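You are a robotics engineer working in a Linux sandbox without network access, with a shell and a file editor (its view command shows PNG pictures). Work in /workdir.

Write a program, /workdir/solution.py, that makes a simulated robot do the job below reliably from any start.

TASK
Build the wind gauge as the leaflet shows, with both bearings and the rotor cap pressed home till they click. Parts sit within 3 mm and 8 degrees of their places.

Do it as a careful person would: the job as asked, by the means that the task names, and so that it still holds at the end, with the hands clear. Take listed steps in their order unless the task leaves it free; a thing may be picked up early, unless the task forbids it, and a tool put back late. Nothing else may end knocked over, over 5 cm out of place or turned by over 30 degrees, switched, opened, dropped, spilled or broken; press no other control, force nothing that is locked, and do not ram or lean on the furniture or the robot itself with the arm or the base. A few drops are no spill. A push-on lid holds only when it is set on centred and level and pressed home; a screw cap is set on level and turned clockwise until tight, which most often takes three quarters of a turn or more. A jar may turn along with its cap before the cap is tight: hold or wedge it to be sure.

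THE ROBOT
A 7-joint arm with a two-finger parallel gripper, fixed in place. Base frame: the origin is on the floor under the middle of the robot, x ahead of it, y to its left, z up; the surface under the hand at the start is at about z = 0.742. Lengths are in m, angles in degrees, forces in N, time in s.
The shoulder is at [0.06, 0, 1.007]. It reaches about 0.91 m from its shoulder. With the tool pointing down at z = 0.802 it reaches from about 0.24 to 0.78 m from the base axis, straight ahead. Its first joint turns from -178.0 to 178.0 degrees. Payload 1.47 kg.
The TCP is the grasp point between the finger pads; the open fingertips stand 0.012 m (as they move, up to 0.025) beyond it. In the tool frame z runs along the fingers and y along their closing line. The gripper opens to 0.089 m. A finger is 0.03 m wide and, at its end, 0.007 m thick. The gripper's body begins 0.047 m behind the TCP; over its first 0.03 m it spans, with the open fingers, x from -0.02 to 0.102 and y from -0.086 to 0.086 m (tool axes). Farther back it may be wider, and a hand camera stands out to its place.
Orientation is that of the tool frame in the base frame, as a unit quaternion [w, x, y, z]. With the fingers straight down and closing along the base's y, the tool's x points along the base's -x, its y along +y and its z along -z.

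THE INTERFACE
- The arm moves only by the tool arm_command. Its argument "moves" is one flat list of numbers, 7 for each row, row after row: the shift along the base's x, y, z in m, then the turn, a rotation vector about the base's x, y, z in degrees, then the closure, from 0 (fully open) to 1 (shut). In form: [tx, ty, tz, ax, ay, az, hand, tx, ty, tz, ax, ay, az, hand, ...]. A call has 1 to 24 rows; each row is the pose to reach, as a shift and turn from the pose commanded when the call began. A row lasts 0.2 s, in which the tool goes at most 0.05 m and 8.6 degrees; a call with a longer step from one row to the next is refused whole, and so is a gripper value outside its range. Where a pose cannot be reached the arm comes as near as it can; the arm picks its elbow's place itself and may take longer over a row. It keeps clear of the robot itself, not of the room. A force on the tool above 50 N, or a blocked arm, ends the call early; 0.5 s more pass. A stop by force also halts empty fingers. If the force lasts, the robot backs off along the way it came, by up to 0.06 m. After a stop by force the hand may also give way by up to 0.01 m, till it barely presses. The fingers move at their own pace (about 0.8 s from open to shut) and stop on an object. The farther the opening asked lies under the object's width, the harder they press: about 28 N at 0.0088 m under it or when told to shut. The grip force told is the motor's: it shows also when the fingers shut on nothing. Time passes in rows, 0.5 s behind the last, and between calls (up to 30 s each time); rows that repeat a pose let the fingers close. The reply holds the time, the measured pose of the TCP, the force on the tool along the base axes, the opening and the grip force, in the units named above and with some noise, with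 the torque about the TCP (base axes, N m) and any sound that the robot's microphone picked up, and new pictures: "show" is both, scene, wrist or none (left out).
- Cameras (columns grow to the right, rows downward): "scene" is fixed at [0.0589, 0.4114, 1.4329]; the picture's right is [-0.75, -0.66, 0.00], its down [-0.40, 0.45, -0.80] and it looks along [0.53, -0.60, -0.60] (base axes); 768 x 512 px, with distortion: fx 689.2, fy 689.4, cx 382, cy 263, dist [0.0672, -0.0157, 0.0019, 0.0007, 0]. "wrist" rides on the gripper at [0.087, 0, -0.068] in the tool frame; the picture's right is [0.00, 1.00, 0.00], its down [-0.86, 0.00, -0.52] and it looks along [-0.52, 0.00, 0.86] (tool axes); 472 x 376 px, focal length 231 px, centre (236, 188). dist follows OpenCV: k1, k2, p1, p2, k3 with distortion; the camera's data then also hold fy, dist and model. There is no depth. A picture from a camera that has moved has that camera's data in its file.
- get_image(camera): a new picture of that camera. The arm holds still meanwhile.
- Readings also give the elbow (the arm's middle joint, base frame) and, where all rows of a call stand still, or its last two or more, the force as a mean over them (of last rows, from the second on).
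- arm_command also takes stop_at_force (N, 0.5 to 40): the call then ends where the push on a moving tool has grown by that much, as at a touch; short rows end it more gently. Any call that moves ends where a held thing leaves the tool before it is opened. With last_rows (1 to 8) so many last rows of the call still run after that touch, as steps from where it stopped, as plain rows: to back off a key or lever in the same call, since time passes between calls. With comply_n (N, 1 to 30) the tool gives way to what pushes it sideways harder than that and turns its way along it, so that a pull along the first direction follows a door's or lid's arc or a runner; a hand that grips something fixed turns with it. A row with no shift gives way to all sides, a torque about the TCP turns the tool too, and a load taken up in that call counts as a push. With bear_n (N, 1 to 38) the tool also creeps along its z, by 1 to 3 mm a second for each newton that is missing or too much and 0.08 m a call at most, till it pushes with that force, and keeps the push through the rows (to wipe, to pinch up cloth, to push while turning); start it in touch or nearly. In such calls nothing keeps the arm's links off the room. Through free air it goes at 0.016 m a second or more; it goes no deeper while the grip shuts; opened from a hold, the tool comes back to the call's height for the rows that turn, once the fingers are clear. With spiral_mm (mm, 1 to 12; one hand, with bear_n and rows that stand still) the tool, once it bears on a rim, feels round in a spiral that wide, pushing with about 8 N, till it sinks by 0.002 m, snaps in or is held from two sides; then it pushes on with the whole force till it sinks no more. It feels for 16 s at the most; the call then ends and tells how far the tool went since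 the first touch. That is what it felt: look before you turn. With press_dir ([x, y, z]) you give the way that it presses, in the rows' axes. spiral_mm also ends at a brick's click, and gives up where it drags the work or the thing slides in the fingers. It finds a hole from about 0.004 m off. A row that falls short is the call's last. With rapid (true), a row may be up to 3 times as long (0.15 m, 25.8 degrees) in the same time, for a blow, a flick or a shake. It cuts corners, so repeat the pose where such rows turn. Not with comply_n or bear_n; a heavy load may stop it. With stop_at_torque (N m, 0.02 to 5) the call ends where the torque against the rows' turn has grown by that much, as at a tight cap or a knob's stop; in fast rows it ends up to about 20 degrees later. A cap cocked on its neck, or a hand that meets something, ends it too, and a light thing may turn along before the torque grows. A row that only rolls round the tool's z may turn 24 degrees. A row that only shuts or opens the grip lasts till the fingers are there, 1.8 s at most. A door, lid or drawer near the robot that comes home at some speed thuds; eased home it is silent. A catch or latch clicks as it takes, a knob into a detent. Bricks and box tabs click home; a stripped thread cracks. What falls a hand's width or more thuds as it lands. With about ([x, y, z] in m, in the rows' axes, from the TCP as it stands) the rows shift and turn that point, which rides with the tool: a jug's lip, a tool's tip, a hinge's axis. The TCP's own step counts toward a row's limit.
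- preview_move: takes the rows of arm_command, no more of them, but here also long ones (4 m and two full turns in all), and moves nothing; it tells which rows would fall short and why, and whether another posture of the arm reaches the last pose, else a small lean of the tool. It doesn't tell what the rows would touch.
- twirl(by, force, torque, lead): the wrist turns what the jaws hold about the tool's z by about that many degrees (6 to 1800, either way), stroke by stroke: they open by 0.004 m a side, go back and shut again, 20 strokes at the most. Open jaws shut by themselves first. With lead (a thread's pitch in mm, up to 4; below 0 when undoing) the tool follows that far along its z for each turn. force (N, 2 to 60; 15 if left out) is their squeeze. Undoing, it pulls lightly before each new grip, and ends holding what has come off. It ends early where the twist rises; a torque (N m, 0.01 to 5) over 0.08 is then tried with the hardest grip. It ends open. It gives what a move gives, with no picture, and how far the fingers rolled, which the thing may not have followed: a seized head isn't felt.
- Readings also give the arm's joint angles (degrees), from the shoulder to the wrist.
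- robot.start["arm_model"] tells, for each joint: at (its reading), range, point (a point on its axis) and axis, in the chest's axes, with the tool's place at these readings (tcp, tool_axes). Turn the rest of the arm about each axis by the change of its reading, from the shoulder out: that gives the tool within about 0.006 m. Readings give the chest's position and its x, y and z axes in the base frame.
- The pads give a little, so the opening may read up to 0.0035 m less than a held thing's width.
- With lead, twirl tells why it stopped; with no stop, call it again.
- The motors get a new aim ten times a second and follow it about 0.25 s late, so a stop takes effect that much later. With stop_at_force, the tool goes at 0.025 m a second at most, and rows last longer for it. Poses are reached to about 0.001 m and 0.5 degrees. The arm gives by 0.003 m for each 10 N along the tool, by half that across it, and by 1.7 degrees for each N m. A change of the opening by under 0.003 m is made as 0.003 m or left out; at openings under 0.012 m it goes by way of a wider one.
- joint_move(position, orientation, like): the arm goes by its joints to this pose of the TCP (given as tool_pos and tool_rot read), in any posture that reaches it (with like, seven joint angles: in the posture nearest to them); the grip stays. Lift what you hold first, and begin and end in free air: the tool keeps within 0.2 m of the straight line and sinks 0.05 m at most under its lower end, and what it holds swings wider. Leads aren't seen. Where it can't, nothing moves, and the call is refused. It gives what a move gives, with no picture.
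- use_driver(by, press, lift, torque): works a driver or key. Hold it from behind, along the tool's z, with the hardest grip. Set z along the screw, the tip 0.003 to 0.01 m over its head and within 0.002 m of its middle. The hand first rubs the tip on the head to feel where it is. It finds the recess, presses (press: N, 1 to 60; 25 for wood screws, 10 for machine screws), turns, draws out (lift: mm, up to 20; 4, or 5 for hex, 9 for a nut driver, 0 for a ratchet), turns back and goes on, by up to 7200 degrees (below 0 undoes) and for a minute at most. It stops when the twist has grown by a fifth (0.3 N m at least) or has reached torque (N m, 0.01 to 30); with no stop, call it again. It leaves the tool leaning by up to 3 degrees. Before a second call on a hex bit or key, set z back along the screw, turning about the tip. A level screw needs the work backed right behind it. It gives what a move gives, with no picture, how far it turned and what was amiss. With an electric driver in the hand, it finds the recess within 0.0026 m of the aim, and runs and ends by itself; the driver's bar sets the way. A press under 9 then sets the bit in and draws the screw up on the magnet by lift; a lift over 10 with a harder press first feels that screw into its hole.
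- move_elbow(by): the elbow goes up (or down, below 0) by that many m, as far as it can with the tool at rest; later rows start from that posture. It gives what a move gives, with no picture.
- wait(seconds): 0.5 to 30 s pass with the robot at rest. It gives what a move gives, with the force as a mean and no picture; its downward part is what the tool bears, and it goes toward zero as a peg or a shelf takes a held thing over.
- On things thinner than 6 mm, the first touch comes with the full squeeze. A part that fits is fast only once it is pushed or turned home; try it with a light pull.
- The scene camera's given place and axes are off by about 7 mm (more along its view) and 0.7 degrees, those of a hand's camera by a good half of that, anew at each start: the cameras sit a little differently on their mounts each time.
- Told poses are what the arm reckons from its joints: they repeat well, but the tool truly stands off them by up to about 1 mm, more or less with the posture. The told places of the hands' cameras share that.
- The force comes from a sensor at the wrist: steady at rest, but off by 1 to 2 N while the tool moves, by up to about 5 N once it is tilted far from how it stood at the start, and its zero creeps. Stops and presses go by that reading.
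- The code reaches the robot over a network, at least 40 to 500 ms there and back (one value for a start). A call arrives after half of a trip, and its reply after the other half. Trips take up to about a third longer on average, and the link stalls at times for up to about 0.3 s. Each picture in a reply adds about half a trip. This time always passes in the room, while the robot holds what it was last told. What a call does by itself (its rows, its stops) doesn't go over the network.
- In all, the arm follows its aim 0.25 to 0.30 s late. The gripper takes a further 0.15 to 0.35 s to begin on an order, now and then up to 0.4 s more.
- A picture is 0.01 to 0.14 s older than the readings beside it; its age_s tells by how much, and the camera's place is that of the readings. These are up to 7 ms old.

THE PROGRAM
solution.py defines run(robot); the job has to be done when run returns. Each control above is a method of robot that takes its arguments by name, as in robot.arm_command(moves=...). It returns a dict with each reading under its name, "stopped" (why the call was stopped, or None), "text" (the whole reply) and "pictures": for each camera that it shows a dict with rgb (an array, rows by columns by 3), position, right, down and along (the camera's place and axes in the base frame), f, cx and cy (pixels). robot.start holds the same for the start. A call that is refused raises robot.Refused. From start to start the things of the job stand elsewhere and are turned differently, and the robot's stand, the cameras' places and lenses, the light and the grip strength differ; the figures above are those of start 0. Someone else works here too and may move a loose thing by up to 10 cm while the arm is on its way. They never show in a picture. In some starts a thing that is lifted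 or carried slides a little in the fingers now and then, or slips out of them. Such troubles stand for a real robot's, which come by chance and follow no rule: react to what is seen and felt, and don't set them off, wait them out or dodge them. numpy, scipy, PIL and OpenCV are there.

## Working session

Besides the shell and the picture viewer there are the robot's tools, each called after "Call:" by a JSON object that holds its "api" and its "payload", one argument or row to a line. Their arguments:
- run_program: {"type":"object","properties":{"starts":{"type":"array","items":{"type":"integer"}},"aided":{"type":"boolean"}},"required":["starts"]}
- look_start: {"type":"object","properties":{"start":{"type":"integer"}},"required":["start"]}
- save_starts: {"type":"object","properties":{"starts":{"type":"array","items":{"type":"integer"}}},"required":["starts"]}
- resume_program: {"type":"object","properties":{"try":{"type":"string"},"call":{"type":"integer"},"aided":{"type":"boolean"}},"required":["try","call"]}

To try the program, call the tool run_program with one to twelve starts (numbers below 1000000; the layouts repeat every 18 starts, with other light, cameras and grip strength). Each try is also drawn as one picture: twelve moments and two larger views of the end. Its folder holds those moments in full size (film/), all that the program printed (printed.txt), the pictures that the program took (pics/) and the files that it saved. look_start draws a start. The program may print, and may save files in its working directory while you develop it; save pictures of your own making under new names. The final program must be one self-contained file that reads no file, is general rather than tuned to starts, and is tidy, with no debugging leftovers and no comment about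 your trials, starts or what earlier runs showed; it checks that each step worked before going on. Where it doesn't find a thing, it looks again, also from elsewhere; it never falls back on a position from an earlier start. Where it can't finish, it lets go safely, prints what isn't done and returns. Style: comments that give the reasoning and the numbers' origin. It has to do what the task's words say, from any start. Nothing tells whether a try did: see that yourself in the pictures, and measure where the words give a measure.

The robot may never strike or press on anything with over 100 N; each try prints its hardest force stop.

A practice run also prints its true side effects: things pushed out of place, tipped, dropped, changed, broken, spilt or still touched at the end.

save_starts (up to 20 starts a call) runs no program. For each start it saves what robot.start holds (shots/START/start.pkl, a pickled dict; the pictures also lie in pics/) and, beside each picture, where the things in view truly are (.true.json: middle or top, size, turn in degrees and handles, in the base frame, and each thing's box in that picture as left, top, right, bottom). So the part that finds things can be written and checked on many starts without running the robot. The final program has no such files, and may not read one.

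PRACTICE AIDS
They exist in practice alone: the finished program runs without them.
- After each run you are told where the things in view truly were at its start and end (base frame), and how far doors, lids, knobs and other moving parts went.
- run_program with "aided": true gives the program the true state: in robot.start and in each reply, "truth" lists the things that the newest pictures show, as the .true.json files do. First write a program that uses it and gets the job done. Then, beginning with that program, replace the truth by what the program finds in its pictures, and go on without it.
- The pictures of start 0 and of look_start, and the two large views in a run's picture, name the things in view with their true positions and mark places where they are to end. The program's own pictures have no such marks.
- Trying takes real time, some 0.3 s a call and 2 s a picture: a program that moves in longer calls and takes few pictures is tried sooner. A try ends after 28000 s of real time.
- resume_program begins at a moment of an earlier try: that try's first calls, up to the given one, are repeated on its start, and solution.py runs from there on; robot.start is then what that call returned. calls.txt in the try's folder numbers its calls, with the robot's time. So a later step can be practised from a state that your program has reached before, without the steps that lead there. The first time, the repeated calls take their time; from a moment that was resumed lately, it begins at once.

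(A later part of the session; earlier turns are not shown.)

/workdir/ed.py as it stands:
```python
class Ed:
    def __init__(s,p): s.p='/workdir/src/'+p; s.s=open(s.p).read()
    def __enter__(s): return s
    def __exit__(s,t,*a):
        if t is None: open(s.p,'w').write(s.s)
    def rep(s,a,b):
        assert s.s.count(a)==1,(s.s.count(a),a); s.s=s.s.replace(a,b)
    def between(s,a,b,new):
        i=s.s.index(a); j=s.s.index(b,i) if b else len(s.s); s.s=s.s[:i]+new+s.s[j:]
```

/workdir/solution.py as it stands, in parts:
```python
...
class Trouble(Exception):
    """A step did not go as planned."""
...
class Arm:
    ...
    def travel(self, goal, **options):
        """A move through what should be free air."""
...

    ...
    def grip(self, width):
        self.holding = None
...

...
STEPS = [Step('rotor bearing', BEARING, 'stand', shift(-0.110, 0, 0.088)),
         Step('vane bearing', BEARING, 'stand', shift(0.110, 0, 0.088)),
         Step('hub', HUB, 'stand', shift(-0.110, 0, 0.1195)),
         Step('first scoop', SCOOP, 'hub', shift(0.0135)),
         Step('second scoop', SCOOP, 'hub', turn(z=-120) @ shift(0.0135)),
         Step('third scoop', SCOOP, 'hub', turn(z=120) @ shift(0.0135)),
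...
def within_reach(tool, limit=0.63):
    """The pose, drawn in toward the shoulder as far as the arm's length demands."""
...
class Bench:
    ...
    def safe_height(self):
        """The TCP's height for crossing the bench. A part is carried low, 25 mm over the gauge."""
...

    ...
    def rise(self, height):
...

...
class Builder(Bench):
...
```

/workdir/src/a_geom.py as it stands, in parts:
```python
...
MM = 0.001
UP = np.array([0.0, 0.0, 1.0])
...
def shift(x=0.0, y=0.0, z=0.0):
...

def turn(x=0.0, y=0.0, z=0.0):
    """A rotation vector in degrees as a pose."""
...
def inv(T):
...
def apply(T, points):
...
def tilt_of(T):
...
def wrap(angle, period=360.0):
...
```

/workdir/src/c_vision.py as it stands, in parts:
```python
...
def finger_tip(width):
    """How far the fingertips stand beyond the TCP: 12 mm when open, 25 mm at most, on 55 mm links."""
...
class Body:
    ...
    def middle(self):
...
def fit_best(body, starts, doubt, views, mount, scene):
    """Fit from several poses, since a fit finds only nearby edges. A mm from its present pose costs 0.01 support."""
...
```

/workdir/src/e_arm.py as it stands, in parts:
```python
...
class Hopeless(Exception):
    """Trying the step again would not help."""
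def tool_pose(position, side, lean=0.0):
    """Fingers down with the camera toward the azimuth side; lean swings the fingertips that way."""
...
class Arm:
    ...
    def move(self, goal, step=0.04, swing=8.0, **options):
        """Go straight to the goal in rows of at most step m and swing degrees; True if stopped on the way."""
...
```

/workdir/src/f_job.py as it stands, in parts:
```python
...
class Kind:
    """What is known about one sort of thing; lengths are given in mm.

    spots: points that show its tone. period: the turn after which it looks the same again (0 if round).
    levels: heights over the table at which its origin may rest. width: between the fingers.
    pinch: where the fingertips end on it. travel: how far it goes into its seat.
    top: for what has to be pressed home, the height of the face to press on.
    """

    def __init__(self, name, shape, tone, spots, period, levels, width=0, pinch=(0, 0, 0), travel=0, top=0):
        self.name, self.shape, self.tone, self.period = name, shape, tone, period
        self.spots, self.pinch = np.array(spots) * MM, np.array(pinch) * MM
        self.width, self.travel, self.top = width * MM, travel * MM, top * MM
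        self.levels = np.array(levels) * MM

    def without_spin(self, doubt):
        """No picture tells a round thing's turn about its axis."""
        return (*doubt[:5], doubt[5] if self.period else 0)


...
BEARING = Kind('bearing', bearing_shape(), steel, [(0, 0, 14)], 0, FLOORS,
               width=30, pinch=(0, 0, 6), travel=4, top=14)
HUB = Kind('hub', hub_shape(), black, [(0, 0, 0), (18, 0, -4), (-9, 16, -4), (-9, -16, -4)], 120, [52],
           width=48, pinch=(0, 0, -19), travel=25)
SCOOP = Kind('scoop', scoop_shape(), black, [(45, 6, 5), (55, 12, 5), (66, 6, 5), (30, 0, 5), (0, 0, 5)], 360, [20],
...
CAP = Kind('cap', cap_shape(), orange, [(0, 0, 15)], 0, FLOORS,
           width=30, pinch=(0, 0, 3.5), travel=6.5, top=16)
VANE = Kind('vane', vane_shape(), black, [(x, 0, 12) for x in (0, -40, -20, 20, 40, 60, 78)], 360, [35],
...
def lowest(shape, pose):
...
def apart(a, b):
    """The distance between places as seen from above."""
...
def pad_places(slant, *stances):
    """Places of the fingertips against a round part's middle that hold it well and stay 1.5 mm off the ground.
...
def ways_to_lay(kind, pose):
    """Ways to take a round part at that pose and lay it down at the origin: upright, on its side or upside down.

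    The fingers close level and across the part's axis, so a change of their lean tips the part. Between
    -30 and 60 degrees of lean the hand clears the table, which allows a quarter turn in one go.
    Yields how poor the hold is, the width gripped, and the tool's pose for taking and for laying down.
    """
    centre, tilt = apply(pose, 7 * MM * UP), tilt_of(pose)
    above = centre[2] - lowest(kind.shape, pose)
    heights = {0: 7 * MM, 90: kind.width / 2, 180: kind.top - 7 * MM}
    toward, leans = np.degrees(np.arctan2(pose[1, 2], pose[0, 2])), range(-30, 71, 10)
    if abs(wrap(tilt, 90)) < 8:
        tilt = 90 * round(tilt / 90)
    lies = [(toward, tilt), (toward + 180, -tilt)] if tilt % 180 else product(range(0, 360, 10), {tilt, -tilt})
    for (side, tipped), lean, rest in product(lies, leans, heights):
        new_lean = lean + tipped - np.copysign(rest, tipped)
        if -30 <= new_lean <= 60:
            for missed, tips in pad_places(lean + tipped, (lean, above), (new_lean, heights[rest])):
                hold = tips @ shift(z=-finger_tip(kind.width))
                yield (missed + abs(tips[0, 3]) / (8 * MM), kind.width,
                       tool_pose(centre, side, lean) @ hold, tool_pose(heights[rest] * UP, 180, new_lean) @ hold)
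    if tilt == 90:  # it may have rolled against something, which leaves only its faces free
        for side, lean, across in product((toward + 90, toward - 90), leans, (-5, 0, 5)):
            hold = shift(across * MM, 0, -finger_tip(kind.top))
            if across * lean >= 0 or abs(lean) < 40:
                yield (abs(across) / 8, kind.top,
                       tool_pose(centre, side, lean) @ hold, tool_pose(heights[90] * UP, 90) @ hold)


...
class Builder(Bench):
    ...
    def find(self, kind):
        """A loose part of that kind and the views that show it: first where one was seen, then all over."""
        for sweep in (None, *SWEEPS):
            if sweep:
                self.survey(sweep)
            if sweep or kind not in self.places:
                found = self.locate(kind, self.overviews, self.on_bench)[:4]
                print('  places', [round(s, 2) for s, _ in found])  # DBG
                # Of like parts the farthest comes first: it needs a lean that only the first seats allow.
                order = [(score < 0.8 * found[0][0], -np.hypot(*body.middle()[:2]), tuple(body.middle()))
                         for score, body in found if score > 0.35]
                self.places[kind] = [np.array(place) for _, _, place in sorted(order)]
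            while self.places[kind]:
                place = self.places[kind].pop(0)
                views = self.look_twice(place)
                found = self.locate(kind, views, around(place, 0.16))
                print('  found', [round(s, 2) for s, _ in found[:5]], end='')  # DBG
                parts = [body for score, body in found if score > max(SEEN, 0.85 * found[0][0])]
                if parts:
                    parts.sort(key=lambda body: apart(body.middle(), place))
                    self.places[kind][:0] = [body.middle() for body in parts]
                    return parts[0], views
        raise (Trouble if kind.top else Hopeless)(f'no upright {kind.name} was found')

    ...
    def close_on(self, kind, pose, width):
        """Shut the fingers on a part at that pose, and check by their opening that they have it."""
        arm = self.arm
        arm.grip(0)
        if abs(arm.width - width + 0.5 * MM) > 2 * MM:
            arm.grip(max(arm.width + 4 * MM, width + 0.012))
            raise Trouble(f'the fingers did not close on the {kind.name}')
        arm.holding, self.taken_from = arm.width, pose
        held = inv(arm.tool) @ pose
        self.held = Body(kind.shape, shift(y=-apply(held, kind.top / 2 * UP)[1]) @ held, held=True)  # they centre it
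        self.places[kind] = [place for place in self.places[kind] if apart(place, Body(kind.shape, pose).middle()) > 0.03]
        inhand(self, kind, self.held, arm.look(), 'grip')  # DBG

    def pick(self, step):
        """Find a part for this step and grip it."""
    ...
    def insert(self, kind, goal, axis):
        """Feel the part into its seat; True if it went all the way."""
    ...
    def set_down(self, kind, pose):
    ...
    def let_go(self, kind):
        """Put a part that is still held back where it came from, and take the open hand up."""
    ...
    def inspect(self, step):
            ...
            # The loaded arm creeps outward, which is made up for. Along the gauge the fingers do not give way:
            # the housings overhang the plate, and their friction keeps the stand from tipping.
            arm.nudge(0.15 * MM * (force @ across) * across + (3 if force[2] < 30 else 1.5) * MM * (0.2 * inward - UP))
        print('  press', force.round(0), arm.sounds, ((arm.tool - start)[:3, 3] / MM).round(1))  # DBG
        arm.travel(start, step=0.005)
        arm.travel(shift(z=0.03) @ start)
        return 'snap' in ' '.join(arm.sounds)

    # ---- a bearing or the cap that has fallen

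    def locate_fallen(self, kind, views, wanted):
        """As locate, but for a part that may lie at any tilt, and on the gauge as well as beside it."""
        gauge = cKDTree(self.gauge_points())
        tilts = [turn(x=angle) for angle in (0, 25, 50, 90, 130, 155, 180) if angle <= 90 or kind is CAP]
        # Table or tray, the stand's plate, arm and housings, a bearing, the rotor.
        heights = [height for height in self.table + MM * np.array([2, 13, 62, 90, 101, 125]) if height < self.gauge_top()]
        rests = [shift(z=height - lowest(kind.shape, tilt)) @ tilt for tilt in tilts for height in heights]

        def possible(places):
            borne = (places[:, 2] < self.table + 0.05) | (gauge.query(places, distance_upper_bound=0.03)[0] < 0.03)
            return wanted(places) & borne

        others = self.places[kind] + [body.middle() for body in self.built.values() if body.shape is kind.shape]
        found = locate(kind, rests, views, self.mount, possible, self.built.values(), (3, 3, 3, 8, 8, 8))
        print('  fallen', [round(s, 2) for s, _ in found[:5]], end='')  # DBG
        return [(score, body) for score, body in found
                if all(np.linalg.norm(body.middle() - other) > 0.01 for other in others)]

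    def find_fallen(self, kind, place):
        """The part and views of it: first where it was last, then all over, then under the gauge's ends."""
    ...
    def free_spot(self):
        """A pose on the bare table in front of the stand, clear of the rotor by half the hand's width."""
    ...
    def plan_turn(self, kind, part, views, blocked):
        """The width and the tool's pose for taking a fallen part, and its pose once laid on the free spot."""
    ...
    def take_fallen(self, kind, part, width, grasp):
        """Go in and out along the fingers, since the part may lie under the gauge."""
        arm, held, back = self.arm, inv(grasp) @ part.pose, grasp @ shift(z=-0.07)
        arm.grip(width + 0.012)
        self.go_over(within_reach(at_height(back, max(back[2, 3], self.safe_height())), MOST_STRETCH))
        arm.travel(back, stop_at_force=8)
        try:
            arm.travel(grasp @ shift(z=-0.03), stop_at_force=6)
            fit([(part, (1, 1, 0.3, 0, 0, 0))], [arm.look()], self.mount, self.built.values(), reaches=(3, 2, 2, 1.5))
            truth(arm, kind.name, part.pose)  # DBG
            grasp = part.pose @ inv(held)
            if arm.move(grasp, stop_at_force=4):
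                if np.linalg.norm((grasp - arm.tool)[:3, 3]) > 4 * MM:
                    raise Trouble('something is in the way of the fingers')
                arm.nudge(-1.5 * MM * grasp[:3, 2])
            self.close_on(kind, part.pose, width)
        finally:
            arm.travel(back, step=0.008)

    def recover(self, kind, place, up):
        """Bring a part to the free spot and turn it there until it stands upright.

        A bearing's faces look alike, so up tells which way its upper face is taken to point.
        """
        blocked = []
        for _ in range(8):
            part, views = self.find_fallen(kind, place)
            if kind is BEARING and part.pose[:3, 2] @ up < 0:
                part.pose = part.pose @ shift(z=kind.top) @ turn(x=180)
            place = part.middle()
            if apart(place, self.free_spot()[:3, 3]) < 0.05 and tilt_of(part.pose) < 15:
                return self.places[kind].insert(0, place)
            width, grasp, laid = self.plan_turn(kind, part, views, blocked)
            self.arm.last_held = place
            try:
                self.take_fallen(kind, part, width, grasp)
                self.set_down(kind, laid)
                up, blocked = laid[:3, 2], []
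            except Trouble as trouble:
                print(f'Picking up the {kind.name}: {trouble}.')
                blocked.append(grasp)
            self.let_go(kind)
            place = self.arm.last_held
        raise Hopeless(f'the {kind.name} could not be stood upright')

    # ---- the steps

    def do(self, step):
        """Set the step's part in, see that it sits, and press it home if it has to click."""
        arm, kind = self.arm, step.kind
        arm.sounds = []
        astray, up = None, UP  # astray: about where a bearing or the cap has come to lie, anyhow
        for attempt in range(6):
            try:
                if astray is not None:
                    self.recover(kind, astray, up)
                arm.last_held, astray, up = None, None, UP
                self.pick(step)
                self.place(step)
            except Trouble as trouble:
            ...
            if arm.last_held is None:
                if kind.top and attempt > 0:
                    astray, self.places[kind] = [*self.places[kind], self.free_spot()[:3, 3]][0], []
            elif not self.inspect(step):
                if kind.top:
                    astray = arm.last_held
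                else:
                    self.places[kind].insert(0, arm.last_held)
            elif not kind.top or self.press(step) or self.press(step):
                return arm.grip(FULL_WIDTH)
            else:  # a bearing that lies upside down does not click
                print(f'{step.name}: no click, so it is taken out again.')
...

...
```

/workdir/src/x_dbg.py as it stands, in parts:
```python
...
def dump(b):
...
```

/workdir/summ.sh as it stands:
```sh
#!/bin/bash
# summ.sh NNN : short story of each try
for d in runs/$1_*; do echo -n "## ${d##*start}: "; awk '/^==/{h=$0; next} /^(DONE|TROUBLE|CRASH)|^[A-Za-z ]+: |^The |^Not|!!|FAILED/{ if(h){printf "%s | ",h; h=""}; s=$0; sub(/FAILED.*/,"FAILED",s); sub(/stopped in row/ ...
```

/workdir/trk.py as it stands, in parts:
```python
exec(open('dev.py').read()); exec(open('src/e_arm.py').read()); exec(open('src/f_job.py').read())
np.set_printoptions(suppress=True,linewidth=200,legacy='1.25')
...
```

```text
                                                                                                                                                                                                                                                                                                                                                                                                                                                                                                                                                                                                                                                                                                                                                                                                                                                                                                                                                                                                                                                                                                                                                                                                                                                                                                                                                                                                                                                                      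                                                                                                                                                                                                                                                                                                                                                                                                                                                                                                                                                                                                                                                                                                                                                                                                                                                                                                                                                                                                                                                                                                                            .

start 233: the program ran to its end; ended at 862 s after 510 calls; force stops 0; side effects: none; picture: runs/025_start233/film.png
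truly, at the start (base frame, m): wind gauge arm middle [0.656, -0.186, 0.788], turned -104.0 degrees; rotor hub middle [0.768, 0.167, 0.782], turned -104.0 degrees; wind scoop middle [0.778, 0.071, 0.767], turned -104.0 degrees; wind scoop middle [0.706, 0.089, 0.767], turned -104.0 degrees; wind scoop middle [0.633, 0.107, 0.767], turned -104.0 degrees; wind vane middle [0.618, -0.497, 0.774], turned -98.0 degrees; tail fin middle [0.547, -0.469, 0.782], turned -99.0 degrees; sealed bearing middle [0.481, -0.439, 0.753], turned -99.0 degrees; sealed bearing middle [0.469, -0.513, 0.753], turned -99.0 degrees; rotor cap middle [0.671, 0.191, 0.754], turned -104.0 degrees; vane parts tray middle [0.549, -0.49, 0.759], turned -99.0 degrees
truly, at the end (base frame, m): wind gauge arm middle [0.656, -0.186, 0.788], turned -104.0 degrees; wind scoop middle [0.639, -0.053, 0.866], turned 139.0 degrees; wind scoop middle [0.727, -0.056, 0.866], turned 19.0 degrees; wind vane middle [0.629, -0.296, 0.842], turned -103.0 degrees; tail fin middle [0.614, -0.366, 0.883], turned -102.0 degrees; sealed bearing middle [0.63, -0.293, 0.836], turned -89.0 degrees
                                                                                                                                                                                                                                                                                                                                                                                                                                                                                                                                                                                                                                                                                                                                                                                                                                                                                                                                                                                                                                                                                                                                                                                                                                                                        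                                                                                                                                                                                                                                                                                                                                                                                                                                                                                                                                                                                                                                                                                                                                                                                                                                                                                                                                                                                                                                                                                                                                                                                                                                                                                                                          .

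start 234: the program ran to its end; ended at 866 s after 527 calls; force stops 0; side effects: none; picture: runs/025_start234/film.png
truly, at the start (base frame, m): wind gauge arm middle [0.643, -0.187, 0.788], turned -95.0 degrees; rotor hub middle [0.701, 0.179, 0.781], turned -95.0 degrees; wind scoop middle [0.726, 0.086, 0.767], turned -95.0 degrees; wind scoop middle [0.651, 0.093, 0.767], turned -95.0 degrees; wind scoop middle [0.576, 0.099, 0.767], turned -95.0 degrees; wind vane middle [0.629, -0.489, 0.774], turned -91.0 degrees; tail fin middle [0.554, -0.471, 0.782], turned -91.0 degrees; sealed bearing middle [0.485, -0.449, 0.753], turned -91.0 degrees; sealed bearing middle [0.484, -0.524, 0.753], turned -91.0 degrees; rotor cap middle [0.602, 0.188, 0.754], turned -95.0 degrees; rotor parts tray middle [0.645, 0.114, 0.759], turned -95.0 degrees
truly, at the end (base frame, m): wind gauge arm middle [0.643, -0.187, 0.788], turned -95.0 degrees; rotor hub middle [0.653, -0.077, 0.848], turned -94.0 degrees; wind scoop middle [0.657, -0.128, 0.865], turned -94.0 degrees; wind scoop middle [0.607, -0.055, 0.865], turned 146.0 degrees; wind scoop middle [0.695, -0.049, 0.865], turned 26.0 degrees; wind vane middle [0.633, -0.299, 0.841], turned -95.0 degrees; tail fin middle [0.627, -0.371, 0.883], turned -95.0 degrees; sealed bearing middle [0.633, -0.296, 0.836], turned -98.0 degrees; wind gauge leaflet middle [0.848, -0.257, 0.875], turned -98.0 degrees; vane parts tray middle [0.558, -0.49, 0.759], turned -91.0 degrees
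                                                                                                                                                                                                                                                                                                                                                                                                                                                                                                                                                                                                                                                                                                                                                                                                                                                                                                                                                                                                                                                                                                                                                                                                                                                                                                                                                                                                                                                                                                                                                                                                                                                                                                                                                                                                                                                                                                                                                                                                                                                                                                                                                                                                                                                                                                                                                                                                                                                                                                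                                                                                                  .

start 235: the program ran to its end; ended at 1036 s after 532 calls; force stops 0; side effects: none; picture: runs/025_start235/film.png
truly, at the start (base frame, m): wind gauge arm middle [0.649, -0.178, 0.784], turned -98.0 degrees; rotor hub middle [0.723, 0.185, 0.777], turned -98.0 degrees; wind scoop middle [0.743, 0.091, 0.763], turned -98.0 degrees; wind scoop middle [0.669, 0.101, 0.763], turned -98.0 degrees; wind scoop middle [0.595, 0.111, 0.763], turned -98.0 degrees; wind vane middle [0.633, -0.457, 0.77], turned -90.0 degrees; tail fin middle [0.558, -0.439, 0.778], turned -91.0 degrees; sealed bearing middle [0.488, -0.418, 0.749], turned -91.0 degrees; sealed bearing middle [0.487, -0.493, 0.749], turned -91.0 degrees; rotor cap middle [0.624, 0.198, 0.75], turned -98.0 degrees
truly, at the end (base frame, m): wind gauge arm middle [0.649, -0.178, 0.784], turned -98.0 degrees; rotor hub middle [0.664, -0.069, 0.844], turned -97.0 degrees; wind scoop middle [0.619, -0.045, 0.861], turned 143.0 degrees; wind scoop middle [0.665, -0.12, 0.861], turned -97.0 degrees; wind scoop middle [0.707, -0.043, 0.861], turned 23.0 degrees; wind vane middle [0.634, -0.29, 0.837], turned -97.0 degrees; tail fin middle [0.625, -0.361, 0.879], turned -98.0 degrees; rotor cap middle [0.664, -0.069, 0.876], turned 179.0 degrees; vane parts tray middle [0.563, -0.458, 0.755], turned -91.0 degrees
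                                                                                                                                                                                                                                                                                                                                                                                                                                                                                                                                                                                                                                                                                                                                                                                                                                                                                                                                                                                                                                                                                                                                                                                                                                                                                                                                                                                                                                                                                                                                                                                                                                                                                                                                                                                                                                                                                                                                                                                                                                                                                                                                                                                                                                                                                                                                                                                                                                                                                                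                                                                                                  .

start 236: the program ran to its end; ended at 904 s after 537 calls; force stops 0; side effects: none; picture: runs/025_start236/film.png
truly, at the start (base frame, m): wind gauge arm middle [0.648, -0.085, 0.785], turned -92.0 degrees; rotor hub middle [0.685, 0.284, 0.778], turned -92.0 degrees; wind scoop middle [0.715, 0.192, 0.764], turned -92.0 degrees; wind scoop middle [0.64, 0.195, 0.764], turned -92.0 degrees; wind scoop middle [0.565, 0.197, 0.764], turned -92.0 degrees; wind vane middle [0.683, -0.423, 0.77], turned -98.0 degrees; tail fin middle [0.611, -0.396, 0.778], turned -98.0 degrees; sealed bearing middle [0.544, -0.367, 0.75], turned -98.0 degrees; sealed bearing middle [0.534, -0.442, 0.75], turned -98.0 degrees; rotor cap middle [0.585, 0.287, 0.751], turned -92.0 degrees; vane parts tray middle [0.613, -0.417, 0.756], turned -98.0 degrees
truly, at the end (base frame, m): wind gauge arm middle [0.648, -0.085, 0.785], turned -92.0 degrees; rotor hub middle [0.651, 0.025, 0.845], turned -90.0 degrees; wind scoop middle [0.659, -0.025, 0.862], turned -90.0 degrees; wind scoop middle [0.604, 0.043, 0.862], turned 150.0 degrees; wind scoop middle [0.69, 0.057, 0.862], turned 30.0 degrees; wind vane middle [0.644, -0.198, 0.838], turned -91.0 degrees; tail fin middle [0.643, -0.269, 0.879], turned -92.0 degrees; sealed bearing middle [0.644, -0.195, 0.833], turned -79.0 degrees; rotor cap middle [0.651, 0.025, 0.876], turned -165.0 degrees
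                                                                                                                                                                                                                                                                                                                                                                                                                                                                                                                                                                                                                                                                                                                                                                                                                                                                                                                                                                                                                                                                                                                                                                                                                                                                                                                                                                                                                                                                                                                                                                                                                                                                                                                                                                                                                                                                                                                                                                                                                                                                                                                                                                                                                                                                                                                                                                                                                                                                                                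                                                                                                  .

start 237: the program ran to its end; ended at 895 s after 514 calls; force stops 0; side effects: none; picture: runs/025_start237/film.png
truly, at the start (base frame, m): wind gauge arm middle [0.656, -0.17, 0.793], turned -92.0 degrees; rotor hub middle [0.691, 0.199, 0.786], turned -92.0 degrees; wind scoop middle [0.721, 0.107, 0.772], turned -92.0 degrees; wind scoop middle [0.646, 0.109, 0.772], turned -92.0 degrees; wind scoop middle [0.571, 0.111, 0.772], turned -92.0 degrees; wind vane middle [0.681, -0.471, 0.779], turned -96.0 degrees; tail fin middle [0.609, -0.445, 0.786], turned -96.0 degrees; sealed bearing middle [0.541, -0.418, 0.758], turned -96.0 degrees; sealed bearing middle [0.533, -0.492, 0.758], turned -96.0 degrees; rotor cap middle [0.591, 0.202, 0.759], turned -92.0 degrees
truly, at the end (base frame, m): wind gauge arm middle [0.656, -0.17, 0.793], turned -92.0 degrees; rotor hub middle [0.658, -0.06, 0.853], turned -92.0 degrees; wind scoop middle [0.664, -0.111, 0.87], turned -92.0 degrees; wind scoop middle [0.612, -0.04, 0.87], turned 148.0 degrees; wind scoop middle [0.699, -0.031, 0.87], turned 28.0 degrees; wind vane middle [0.652, -0.283, 0.846], turned -91.0 degrees; sealed bearing middle [0.653, -0.28, 0.841], turned -96.0 degrees; rotor cap middle [0.658, -0.06, 0.884], turned -178.0 degrees; vane parts tray middle [0.611, -0.465, 0.764], turned -96.0 degrees
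                                                                                                                                                                                                                                                                                                                                                                                                                                                                                                                                                                                                                                                                                                                                                                                                                                                                                                                                                                                                                                                                                                                                                                                                                                                                                                                                                                                                                                                                                                                                                                                                                                                                                                                                                                                                                                                                                                                                                                                                                                                                                                                                                                                                                                                                                                                                                                                                                                                                                                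                                                                                                  .

start 238: the program ran to its end; ended at 1091 s after 527 calls; force stops 0; side effects: none; picture: runs/025_start238/film.png
truly, at the start (base frame, m): wind gauge arm middle [0.682, -0.003, 0.776], turned -88.0 degrees; rotor hub middle [0.695, 0.368, 0.769], turned -88.0 degrees; wind scoop middle [0.73, 0.278, 0.755], turned -88.0 degrees; wind scoop middle [0.655, 0.276, 0.755], turned -88.0 degrees; wind scoop middle [0.58, 0.273, 0.755], turned -88.0 degrees; wind vane middle [0.725, -0.288, 0.762], turned -91.0 degrees; tail fin middle [0.651, -0.27, 0.77], turned -91.0 degrees; sealed bearing middle [0.581, -0.248, 0.741], turned -91.0 degrees; sealed bearing middle [0.58, -0.323, 0.741], turned -91.0 degrees; rotor cap middle [0.595, 0.365, 0.742], turned -88.0 degrees
truly, at the end (base frame, m): wind gauge arm middle [0.682, -0.003, 0.776], turned -88.0 degrees; rotor hub middle [0.678, 0.107, 0.836], turned -89.0 degrees; wind scoop middle [0.686, 0.058, 0.853], turned -89.0 degrees; wind scoop middle [0.631, 0.125, 0.853], turned 151.0 degrees; wind scoop middle [0.717, 0.14, 0.853], turned 31.0 degrees; wind vane middle [0.685, -0.115, 0.829], turned -88.0 degrees; tail fin middle [0.687, -0.187, 0.871], turned -89.0 degrees; sealed bearing middle [0.685, -0.113, 0.824], turned -76.0 degrees; rotor cap middle [0.678, 0.107, 0.868], turned -111.0 degrees; vane parts tray middle [0.656, -0.29, 0.747], turned -91.0 degrees
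                                                                                                                                                                                                                                                                                                                                                                                                                                                                                                                                                                                                                                                                                                                                                                                                                                                                                                                                                                                                                                                                                                                                                                                                                                                                                                                                                                                                                                                                                                                                                                                                                                                                                                                                                                                                                                                                                                                                                                                                                                                                                                                                                                                                                                                                                                                                                                                                                                                                                                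                                                                                                  .

start 239: the program ran to its end; ended at 991 s after 553 calls; force stops 0; side effects: none; picture: runs/025_start239/film.png
truly, at the start (base frame, m): wind gauge arm middle [0.709, -0.061, 0.791], turned -87.0 degrees; rotor hub middle [0.713, 0.31, 0.784], turned -87.0 degrees; wind scoop middle [0.751, 0.221, 0.77], turned -87.0 degrees; wind scoop middle [0.676, 0.217, 0.77], turned -87.0 degrees; wind scoop middle [0.601, 0.213, 0.77], turned -87.0 degrees; wind vane middle [0.746, -0.346, 0.776], turned -93.0 degrees; tail fin middle [0.673, -0.325, 0.784], turned -93.0 degrees; sealed bearing middle [0.604, -0.302, 0.756], turned -93.0 degrees; sealed bearing middle [0.6, -0.376, 0.756], turned -93.0 degrees; rotor cap middle [0.614, 0.305, 0.757], turned -87.0 degrees; rotor parts tray middle [0.667, 0.237, 0.762], turned -87.0 degrees
truly, at the end (base frame, m): wind gauge arm middle [0.709, -0.061, 0.791], turned -87.0 degrees; rotor hub middle [0.703, 0.049, 0.851], turned -85.0 degrees; wind scoop middle [0.715, 0.0, 0.868], turned -85.0 degrees; wind scoop middle [0.654, 0.063, 0.868], turned 155.0 degrees; wind scoop middle [0.739, 0.084, 0.868], turned 35.0 degrees; wind vane middle [0.715, -0.173, 0.844], turned -87.0 degrees; tail fin middle [0.719, -0.245, 0.885], turned -86.0 degrees; sealed bearing middle [0.715, -0.171, 0.839], turned -76.0 degrees; rotor cap middle [0.703, 0.049, 0.882], turned -156.0 degrees; vane parts tray middle [0.676, -0.345, 0.762], turned -93.0 degrees; wind gauge leaflet middle [0.917, -0.11, 0.877], turned -86.0 degrees
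                                                                                                                                                                                                                                                                                                                                                                                                                                                                                                                                                                                                                                                                                                                                                                                                                                                                                                                                                                                                                                                                                                                                                                                                                                                                                                                                                                                                                                                                                                                                                                                                                                                                                                                                                                                                                                                                                                                                                                                                                                                                                                                                                                                                                                                                                                                                                                                                                                                                                                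                                                                                                  .

start 240: the program ran to its end; ended at 938 s after 544 calls; force stops 0; side effects: none; picture: runs/025_start240/film.png
truly, at the start (base frame, m): wind gauge arm middle [0.666, -0.008, 0.779], turned -89.0 degrees; rotor hub middle [0.686, 0.363, 0.772], turned -89.0 degrees; wind scoop middle [0.72, 0.272, 0.758], turned -89.0 degrees; wind scoop middle [0.645, 0.271, 0.758], turned -89.0 degrees; wind scoop middle [0.57, 0.27, 0.758], turned -89.0 degrees; wind vane middle [0.703, -0.345, 0.765], turned -97.0 degrees; tail fin middle [0.631, -0.318, 0.772], turned -97.0 degrees; sealed bearing middle [0.564, -0.29, 0.744], turned -97.0 degrees; sealed bearing middle [0.555, -0.364, 0.744], turned -97.0 degrees; rotor cap middle [0.586, 0.361, 0.745], turned -89.0 degrees; vane parts tray middle [0.634, -0.339, 0.75], turned -97.0 degrees
truly, at the end (base frame, m): wind gauge arm middle [0.666, -0.008, 0.779], turned -89.0 degrees; rotor hub middle [0.664, 0.102, 0.839], turned -92.0 degrees; wind scoop middle [0.67, 0.052, 0.856], turned -92.0 degrees; wind scoop middle [0.618, 0.123, 0.856], turned 148.0 degrees; wind scoop middle [0.705, 0.133, 0.856], turned 28.0 degrees; tail fin middle [0.668, -0.192, 0.873], turned -90.0 degrees; rotor cap middle [0.664, 0.102, 0.87], turned -159.0 degrees
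                                                                                                                                                                                                                                                                                                                                                                                                                                                                                                                                                                                                                                                                                                                                                                                                                                                                                                                                                                                                                                                                                                                                                                                                                                                                                                                                                                                                                                                                                                                                                                                                                                                                                                                                                                                                                                                                                                                                                                                                                                                                                                                                                                                                                                                                                                                                                                                                                                                                                                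                                                                                                  .

start 241: the program ran to its end; ended at 996 s after 545 calls; force stops 0; side effects: none; picture: runs/025_start241/film.png
truly, at the start (base frame, m): wind gauge arm middle [0.653, -0.196, 0.788], turned -93.0 degrees; rotor hub middle [0.697, 0.173, 0.781], turned -93.0 degrees; wind scoop middle [0.725, 0.08, 0.767], turned -93.0 degrees; wind scoop middle [0.65, 0.084, 0.767], turned -93.0 degrees; wind scoop middle [0.575, 0.088, 0.767], turned -93.0 degrees; wind vane middle [0.682, -0.529, 0.774], turned -104.0 degrees; tail fin middle [0.614, -0.494, 0.781], turned -104.0 degrees; sealed bearing middle [0.551, -0.458, 0.753], turned -104.0 degrees; sealed bearing middle [0.532, -0.531, 0.753], turned -104.0 degrees; rotor cap middle [0.597, 0.178, 0.754], turned -93.0 degrees
truly, at the end (base frame, m): wind gauge arm middle [0.653, -0.196, 0.788], turned -93.0 degrees; rotor hub middle [0.659, -0.086, 0.848], turned -92.0 degrees; wind scoop middle [0.664, -0.136, 0.865], turned -92.0 degrees; wind scoop middle [0.612, -0.066, 0.865], turned 148.0 degrees; wind scoop middle [0.699, -0.056, 0.865], turned 28.0 degrees; wind vane middle [0.647, -0.308, 0.841], turned -93.0 degrees; tail fin middle [0.644, -0.38, 0.882], turned -93.0 degrees; sealed bearing middle [0.648, -0.305, 0.836], turned -98.0 degrees; rotor cap middle [0.659, -0.086, 0.879], turned -179.0 degrees
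                                                                                                                                                                                                                                                                                                                                                                                                                                                                                                                                                                                                                                                                                                                                                                                                                                                                                                                                                                                                                                                                                                                                                                                                                                                                                                                                                                                                                                                                                                                                                                                                                                                                                                                                                                                                                                                                                                                                                                                                                                                                                                                                                                                                                                                                                                                                                                                                                                                                                                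                                                                                                  .
```

```bash
cd /workdir && ./summ.sh 025; grep -h 'true up' runs/025_*/printed.txt | awk '{printf "%s %s; ",$3,$4}'; echo; grep -c 'All parts' runs/025_*/printed.txt | cut -d: -f2 | tr '\n' ' '; grep -c snap runs/025_*/printed.txt | cut -d: -f2 | tr '\n' ' '; grep -h SHORT runs/025_*/printed.txt | wc -l; cp -r src src_old5
```

```text
## 230: == fin 899.2 | DONE 1044.5 | 
## 231: == fin 892.0 | DONE 1040.9 | 
## 232: == fin 899.7 | DONE 1053.5 | 
## 233: == fin 727.8 | DONE 861.8 | 
## 234: == fin 732.8 | DONE 866.1 | 
## 235: == fin 881.2 | DONE 1035.7 | 
## 236: == fin 770.6 | DONE 904.1 | 
## 237: == fin 759.6 | DONE 895.3 | 
## 238: == cap 685.0 | cap: the cap is not where it was. | == fin 939.3 | DONE 1091.0 | 
## 239: == vane bearing 166.8 | vane bearing: the bearing is not where it was. | == fin 846.1 | DONE 991.2 | 
## 240: == fin 792.0 | DONE 937.6 | 
## 241: == fin 837.0 | DONE 995.5 | 
hub -2.4; vane 0.9; hub -2.6; vane 0.4; hub -1.3; vane -0.1; hub -2.5; vane -0.7; hub 0.0; vane -0.4; hub 0.8; vane -0.2; hub -3.2; vane -0.8; hub -0.3; vane -0.1; hub 1.6; vane 0.4; hub -1.3; vane 0.0; hub 3.4; vane 0.2; hub -0.3; vane -0.1; 
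1 1 1 1 1 1 1 1 1 1 1 1 3 3 3 3 3 3 3 3 3 3 3 3 2
```

```bash
cd /workdir && cat > e1.py <<'EOF'
from ed import Ed
with Ed('f_job.py') as e:
    e.rep('''    top: for what has to be pressed home, the height of the face to press on.
    """

    def __init__(self, name, shape, tone, spots, period, levels, width=0, pinch=(0, 0, 0), travel=0, top=0):
        self.name, self.shape, self.tone, self.period = name, shape, tone, period
        self.spots, self.pinch = np.array(spots) * MM, np.array(pinch) * MM
        self.width, self.travel, self.top = width * MM, travel * MM, top * MM
        self.levels = np.array(levels) * MM
''','''    top: for what has to be pressed home, the height of the face to press on.
    waist and rests: for a round part, the height of its rim's middle and the tilts at which it can lie.
    """

    def __init__(self, name, shape, tone, spots, period, levels,
                 width=0, pinch=(0, 0, 0), travel=0, top=0, waist=0, rests=()):
        self.name, self.shape, self.tone, self.period, self.rests = name, shape, tone, period, rests
        self.spots, self.levels, self.pinch = np.array(spots) * MM, np.array(levels) * MM, np.array(pinch) * MM
        self.width, self.travel, self.top, self.waist = width * MM, travel * MM, top * MM, waist * MM
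''')
    e.rep('''travel=4, top=14)''','''travel=4, top=14, waist=7, rests=(0, 90, 180))''')
    e.rep('''pinch=(0, 0, -19), travel=25)''','''pinch=(0, 0, -19), travel=25, waist=-8, rests=(0, 55, 138))''')
    e.rep('''travel=6.5, top=16)''','''travel=6.5, top=16, waist=7, rests=(0, 90, 180))''')
    e.between('''    centre, tilt = apply(pose, 7 * MM * UP), tilt_of(pose)''','''    if tilt == 90:''','''    centre, tilt = apply(pose, kind.waist * UP), tilt_of(pose)
    above = centre[2] - lowest(kind.shape, pose)
    heights = {rest: -lowest(kind.shape, turn(y=rest) @ shift(z=-kind.waist)) for rest in kind.rests}
    toward, leans = np.degrees(np.arctan2(pose[1, 2], pose[0, 2])), range(-30, 71, 10)
    if abs(wrap(tilt, 90)) < 8:
        tilt = 90 * round(tilt / 90)
    lies = [(toward, tilt), (toward + 180, -tilt)] if tilt % 180 else product(range(0, 360, 10), {tilt, -tilt})
    # The hub's rim stands so high that it can also be taken askew, which brings more of the table into reach.
    skews = (0, -20, 20, -40, 40) if kind is HUB and tilt % 180 else (0,)
    for (side, tipped), lean, rest, skew in product(lies, leans, heights, skews):
        new_lean = lean + tipped - np.copysign(rest, tipped)
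        least, most = (0, 40) if kind is HUB and rest == 0 else (-30, 60)
        if least <= new_lean <= most:
            askew = shift(*centre) @ turn(*skew * pose[:3, 2]) @ tool_pose([0, 0, 0], side, lean)
            room = above - abs(askew[2, 1]) * (kind.width / 2 + 0.013)
            for missed, tips in pad_places(lean + tipped, (lean, room), (new_lean, heights[rest])):
                hold = tips @ shift(z=-finger_tip(kind.width))
                yield (missed + abs(tips[0, 3]) / (8 * MM) + abs(skew) / 10, kind.width,
                       askew @ hold, tool_pose(heights[rest] * UP, 180, new_lean) @ hold)
''')
    e.rep('''    if tilt == 90:  #''','''    if tilt == 90 and kind.top:  #''')
    e.rep('''(Trouble if kind.top else Hopeless)''','''(Trouble if kind.rests else Hopeless)''')
    e.rep('''apply(held, kind.top / 2 * UP)''','''apply(held, kind.waist * UP)''')
    e.rep('''    # ---- a bearing or the cap that has fallen''','''    # ---- a round part that has fallen''')
    e.rep('''(0, 25, 50, 90, 130, 155, 180) if angle <= 90 or kind is CAP]''','''(0, 25, 52, 90, 135, 155, 180) if angle <= 90 or kind is not BEARING]''')
    e.rep('''            if arm.move(grasp, stop_at_force=4):
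                if np.linalg.norm((grasp - arm.tool)[:3, 3]) > 4 * MM:
''','''            if arm.move(grasp, stop_at_force=4):  # a tray's rim leaves just enough of a flat part to hold
                if apply(inv(arm.tool) @ part.pose, kind.waist * UP)[2] > finger_tip(width) + 4.5 * MM:
''')
    e.between('''    def recover(self''','''    # ---- the steps''','''    def recover(self, step, place, up):
        """Get a fallen part upright into the fingers, turning it over on the free spot as often as it takes.

        A bearing's faces look alike, so up tells which way its upper face is taken to point.
        """
        kind, blocked = step.kind, []
        for _ in range(8):
            part, views = self.find_fallen(kind, place)
            if kind is BEARING and part.pose[:3, 2] @ up < 0:
                part.pose = part.pose @ shift(z=kind.top) @ turn(x=180)
            if kind is HUB:
                spun = [part.pose @ turn(z=spin) for spin in range(0, kind.period, 6)]
                fit_best(part, spun, (1, 1, 1, 3, 3, 5), views, self.mount, self.built.values())
            place = part.middle()
            if apart(place, self.free_spot()[:3, 3]) < 0.05 and tilt_of(part.pose) < 15:
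                self.places[kind].insert(0, place)
                return self.pick(step)
            width, grasp, laid = self.plan_turn(kind, part, views, blocked)
            self.arm.last_held = place
            try:
                self.take_fallen(kind, part, width, grasp)
                if kind is HUB and tilt_of(laid) < 15:  # it cannot stand on its shaft, so it stays in the hand
                    return
                self.set_down(kind, laid)
                up, blocked = laid[:3, 2], []
            except Trouble as trouble:
                print(f'Picking up the {kind.name}: {trouble}.')
                blocked.append(grasp)
            self.let_go(kind)
            place = self.arm.last_held
        raise Hopeless(f'the {kind.name} could not be stood upright')

''')
    e.between('''        astray, up = None, UP  #''','''            elif not kind.top or self.press''','''        astray, up = None, UP  # astray: about where a round part has come to lie, anyhow
        for attempt in range(6):
            arm.last_held = None
            try:
                if astray is None:
                    self.pick(step)
                else:
                    self.recover(step, astray, up)
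                self.place(step)
            except Trouble as trouble:
                print(f'{step.name}: {trouble}.')
                dump(self)  # DBG
                self.let_go(kind)
            if arm.last_held is None:
                if kind.rests and attempt > 0 and astray is None:
                    astray, self.places[kind] = [*self.places[kind], self.free_spot()[:3, 3]][0], []
            elif not self.inspect(step):
                if kind.rests:
                    astray, up = arm.last_held, UP
                else:
                    self.places[kind].insert(0, arm.last_held)
''')
EOF
python3 e1.py; grep -n 'def set_down' -A6 src/f_job.py; grep -n 'def do' -A36 src/f_job.py | tail -12
```

```text
548:    def set_down(self, kind, pose):
549-        goal = pose @ inv(self.held.pose)
550-        self.go_over(shift(z=0.04) @ goal)
551-        self.insert(kind, goal, UP)
552-        self.release(kind)
553-
554-    def let_go(self, kind):
773-            elif not kind.top or self.press(step) or self.press(step):
774-                return arm.grip(FULL_WIDTH)
775-            else:  # a bearing that lies upside down does not click
776-                print(f'{step.name}: no click, so it is taken out again.')
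777-                arm.grip(FULL_WIDTH)
778-                astray, up = self.built.pop(step.name).middle(), -UP
779-        raise Hopeless(f'the {step.name} could not be set in')
780-
781-    def true_up(self, step, handle):
782-        """Rotor and vane spin freely. Turn one by the handle step's part if it is not as the leaflet shows."""
783-        for _ in range(4):
784-            views = self.look_closely(self.family(step.name)[-1].middle())
```

```bash
cd /workdir && cat > drop3.py <<'EOF'

_rel=Builder.release; HOME=[]
def rel(self,kind):
    arm=self.arm
    if kind is HUB and arm.aim[2,3]>self.table+.1 and len(HOME)<4:
        HOME.append(self.taken_from)
        rng=np.random.default_rng(int(arm.reply['clock']*10))
        arm.travel(shift(z=.04)@arm.aim,step=.006); h=self.safe_height(); self.rise(h)
        f=rng.uniform(0.15,1); p=arm.aim[:3,3]*(1-f)+f*HOME[0][:3,3]
        t=shift(*(p-arm.aim[:3,3])*[1,1,0])@arm.aim
        arm.travel(within_reach(t,.64))
        arm.grip(0.07); arm.rest(5); arm.grip(0)
        raise Trouble('SIMULATED DROP')
    return _rel(self,kind)
Builder.release=rel
del STEPS[3:]
del STEPS[1]
def _end(self,*a): raise Hopeless('END OF TEST')
Builder.true_up=_end
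EOF
cat src/[a-fx]_*.py drop3.py > solution.py; python3 -c "import solution"
```

```text
(no output)
```

Call:
{"api": "run_program", "payload": {
  "starts": [230,231,234,236],
  "aided": true
}}

```text
start 230: the program ran to its end; ended at 1838 s after 844 calls; force stops 0; side effects: none; picture: runs/026_start230/film.png
truly, at the start (base frame, m): wind gauge arm middle [0.687, -0.178, 0.776], turned -95.0 degrees; rotor hub middle [0.743, 0.189, 0.77], turned -95.0 degrees; wind scoop middle [0.768, 0.096, 0.755], turned -95.0 degrees; wind scoop middle [0.693, 0.102, 0.755], turned -95.0 degrees; wind scoop middle [0.618, 0.108, 0.755], turned -95.0 degrees; wind vane middle [0.686, -0.503, 0.762], turned -111.0 degrees; tail fin middle [0.623, -0.459, 0.77], turned -112.0 degrees; sealed bearing middle [0.565, -0.415, 0.741], turned -112.0 degrees; sealed bearing middle [0.538, -0.485, 0.741], turned -112.0 degrees; rotor cap middle [0.643, 0.197, 0.742], turned -95.0 degrees; vane parts tray middle [0.62, -0.48, 0.747], turned -112.0 degrees
truly, at the end (base frame, m): wind gauge arm middle [0.686, -0.178, 0.776], turned -94.0 degrees; rotor hub middle [0.694, -0.069, 0.838], turned 26.0 degrees; wind scoop middle [0.622, 0.007, 0.755], turned -72.0 degrees; wind scoop middle [0.554, -0.018, 0.755], turned -68.0 degrees; wind scoop middle [0.481, -0.046, 0.755], turned -72.0 degrees; wind vane middle [0.686, -0.503, 0.762], turned -111.0 degrees; sealed bearing middle [0.565, -0.415, 0.741], turned -112.0 degrees; rotor cap middle [0.532, -0.097, 0.742], turned 170.0 degrees; rotor parts tray middle [0.538, -0.002, 0.747], turned -69.0 degrees; vane parts tray middle [0.62, -0.48, 0.747], turned -112.0 degrees
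                                                                                                                                                                                                                                                                                                                                                                                                                                                                                                                                                                                                                                                                                                                                                                                                                                                                                                                                                                                                                                                                                                                                                                                                                                                                                                                                                                                                                                                                                                                                                                                                                                                                                                                                                                                                                                                                                                                                                                                                                                                                                                                                                                                                                                                                                                                                                                                                                                                                                                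                                                                                                  .

start 231: the program ran to its end; ended at 1823 s after 773 calls; force stops 0; side effects: none; picture: runs/026_start231/film.png
truly, at the start (base frame, m): wind gauge arm middle [0.681, -0.121, 0.779], turned -93.0 degrees; rotor hub middle [0.726, 0.247, 0.772], turned -93.0 degrees; wind scoop middle [0.753, 0.155, 0.758], turned -93.0 degrees; wind scoop middle [0.678, 0.159, 0.758], turned -93.0 degrees; wind scoop middle [0.603, 0.163, 0.758], turned -93.0 degrees; wind vane middle [0.698, -0.402, 0.765], turned -88.0 degrees; tail fin middle [0.623, -0.387, 0.772], turned -88.0 degrees; sealed bearing middle [0.552, -0.369, 0.744], turned -88.0 degrees; sealed bearing middle [0.554, -0.444, 0.744], turned -88.0 degrees; rotor cap middle [0.626, 0.253, 0.745], turned -93.0 degrees
truly, at the end (base frame, m): wind gauge arm middle [0.681, -0.121, 0.779], turned -93.0 degrees; rotor hub middle [0.686, -0.011, 0.839], turned 27.0 degrees; wind scoop middle [0.755, 0.154, 0.758], turned -93.0 degrees; wind scoop middle [0.678, 0.159, 0.758], turned -94.0 degrees; wind scoop middle [0.604, 0.163, 0.758], turned -93.0 degrees; sealed bearing middle [0.554, -0.444, 0.744], turned -88.0 degrees; rotor cap middle [0.626, 0.253, 0.745], turned -93.0 degrees; vane parts tray middle [0.628, -0.407, 0.75], turned -88.0 degrees
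                                                                                                                                                                                                                                                                                                                                                                                                                                                                                                                                                                                                                                                                                                                                                                                                                                                                                                                                                                                                                                                                                                                                                                                                                                                                                                                                                                                                                                                                                                                                                                                                                                                                                                                                                                                                                                                                                                                                                                                                                                                                                                                                                                                                                                                                                                                                                                                                                                                                                                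                                                                                                  .

start 234: the program ran to its end; ended at 994 s after 404 calls; force stops 0; side effects: none; picture: runs/026_start234/film.png
truly, at the start (base frame, m): wind gauge arm middle [0.643, -0.187, 0.788], turned -95.0 degrees; rotor hub middle [0.701, 0.179, 0.781], turned -95.0 degrees; wind scoop middle [0.726, 0.086, 0.767], turned -95.0 degrees; wind scoop middle [0.651, 0.093, 0.767], turned -95.0 degrees; wind scoop middle [0.576, 0.099, 0.767], turned -95.0 degrees; wind vane middle [0.629, -0.489, 0.774], turned -91.0 degrees; tail fin middle [0.554, -0.471, 0.782], turned -91.0 degrees; sealed bearing middle [0.485, -0.449, 0.753], turned -91.0 degrees; sealed bearing middle [0.484, -0.524, 0.753], turned -91.0 degrees; rotor cap middle [0.602, 0.188, 0.754], turned -95.0 degrees; rotor parts tray middle [0.645, 0.114, 0.759], turned -95.0 degrees
truly, at the end (base frame, m): wind gauge arm middle [0.643, -0.187, 0.788], turned -95.0 degrees; rotor hub middle [0.685, 0.106, 0.768], turned -102.0 degrees; wind scoop middle [0.726, 0.086, 0.767], turned -95.0 degrees; wind scoop middle [0.651, 0.093, 0.767], turned -95.0 degrees; wind scoop middle [0.576, 0.099, 0.767], turned -95.0 degrees; wind vane middle [0.629, -0.489, 0.774], turned -91.0 degrees; tail fin middle [0.554, -0.471, 0.782], turned -91.0 degrees; sealed bearing middle [0.484, -0.524, 0.753], turned -91.0 degrees; rotor cap middle [0.602, 0.188, 0.754], turned -95.0 degrees; wind gauge leaflet middle [0.848, -0.257, 0.875], turned -98.0 degrees; vane parts tray middle [0.559, -0.491, 0.759], turned -91.0 degrees
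                                                                                                                                                                                                                                                                                                                                                                                                                                                                                                                                                                                                                                                                                                                                                                                                                                                                                                                                                                                                                                                                                                                                                                                                                                                                                                                                                                                                                                                                                                                                                                                                                                                                                                                                                                                                                                                                                                                                                                                                                                                                                                                                                                                                                                                                                                                                                                                                                                                                                                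                                                                                                  .

start 236: the program ran to its end; ended at 1681 s after 740 calls; force stops 0; side effects: none; picture: runs/026_start236/film.png
truly, at the start (base frame, m): wind gauge arm middle [0.648, -0.085, 0.785], turned -92.0 degrees; rotor hub middle [0.685, 0.284, 0.778], turned -92.0 degrees; wind scoop middle [0.715, 0.192, 0.764], turned -92.0 degrees; wind scoop middle [0.64, 0.195, 0.764], turned -92.0 degrees; wind scoop middle [0.565, 0.197, 0.764], turned -92.0 degrees; wind vane middle [0.683, -0.423, 0.77], turned -98.0 degrees; tail fin middle [0.611, -0.396, 0.778], turned -98.0 degrees; sealed bearing middle [0.544, -0.367, 0.75], turned -98.0 degrees; sealed bearing middle [0.534, -0.442, 0.75], turned -98.0 degrees; rotor cap middle [0.585, 0.287, 0.751], turned -92.0 degrees; vane parts tray middle [0.613, -0.417, 0.756], turned -98.0 degrees
truly, at the end (base frame, m): wind gauge arm middle [0.647, -0.085, 0.785], turned -92.0 degrees; rotor hub middle [0.651, 0.025, 0.845], turned -92.0 degrees; wind scoop middle [0.719, 0.193, 0.764], turned -83.0 degrees; wind scoop middle [0.64, 0.194, 0.763], turned -93.0 degrees; wind scoop middle [0.564, 0.197, 0.764], turned -92.0 degrees; wind vane middle [0.683, -0.423, 0.77], turned -98.0 degrees; tail fin middle [0.611, -0.396, 0.778], turned -98.0 degrees; sealed bearing middle [0.544, -0.367, 0.75], turned -98.0 degrees; rotor cap middle [0.585, 0.287, 0.751], turned -92.0 degrees
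                                                                                                                                                                                                                                                                                                                                                                                                                                                                                                                                                                                                                                                                                                                                                                                                                                                                                                                                                                                                                                                                                                                                                                                                                                                                                                                                                                                                                                                                                                                                                                                                                                                                                                                                                                                                                                                                                                                                                                                                                                                                                                                                                                                                                                                                                                                                                                                                                                                                                                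                                                                                                  .
```

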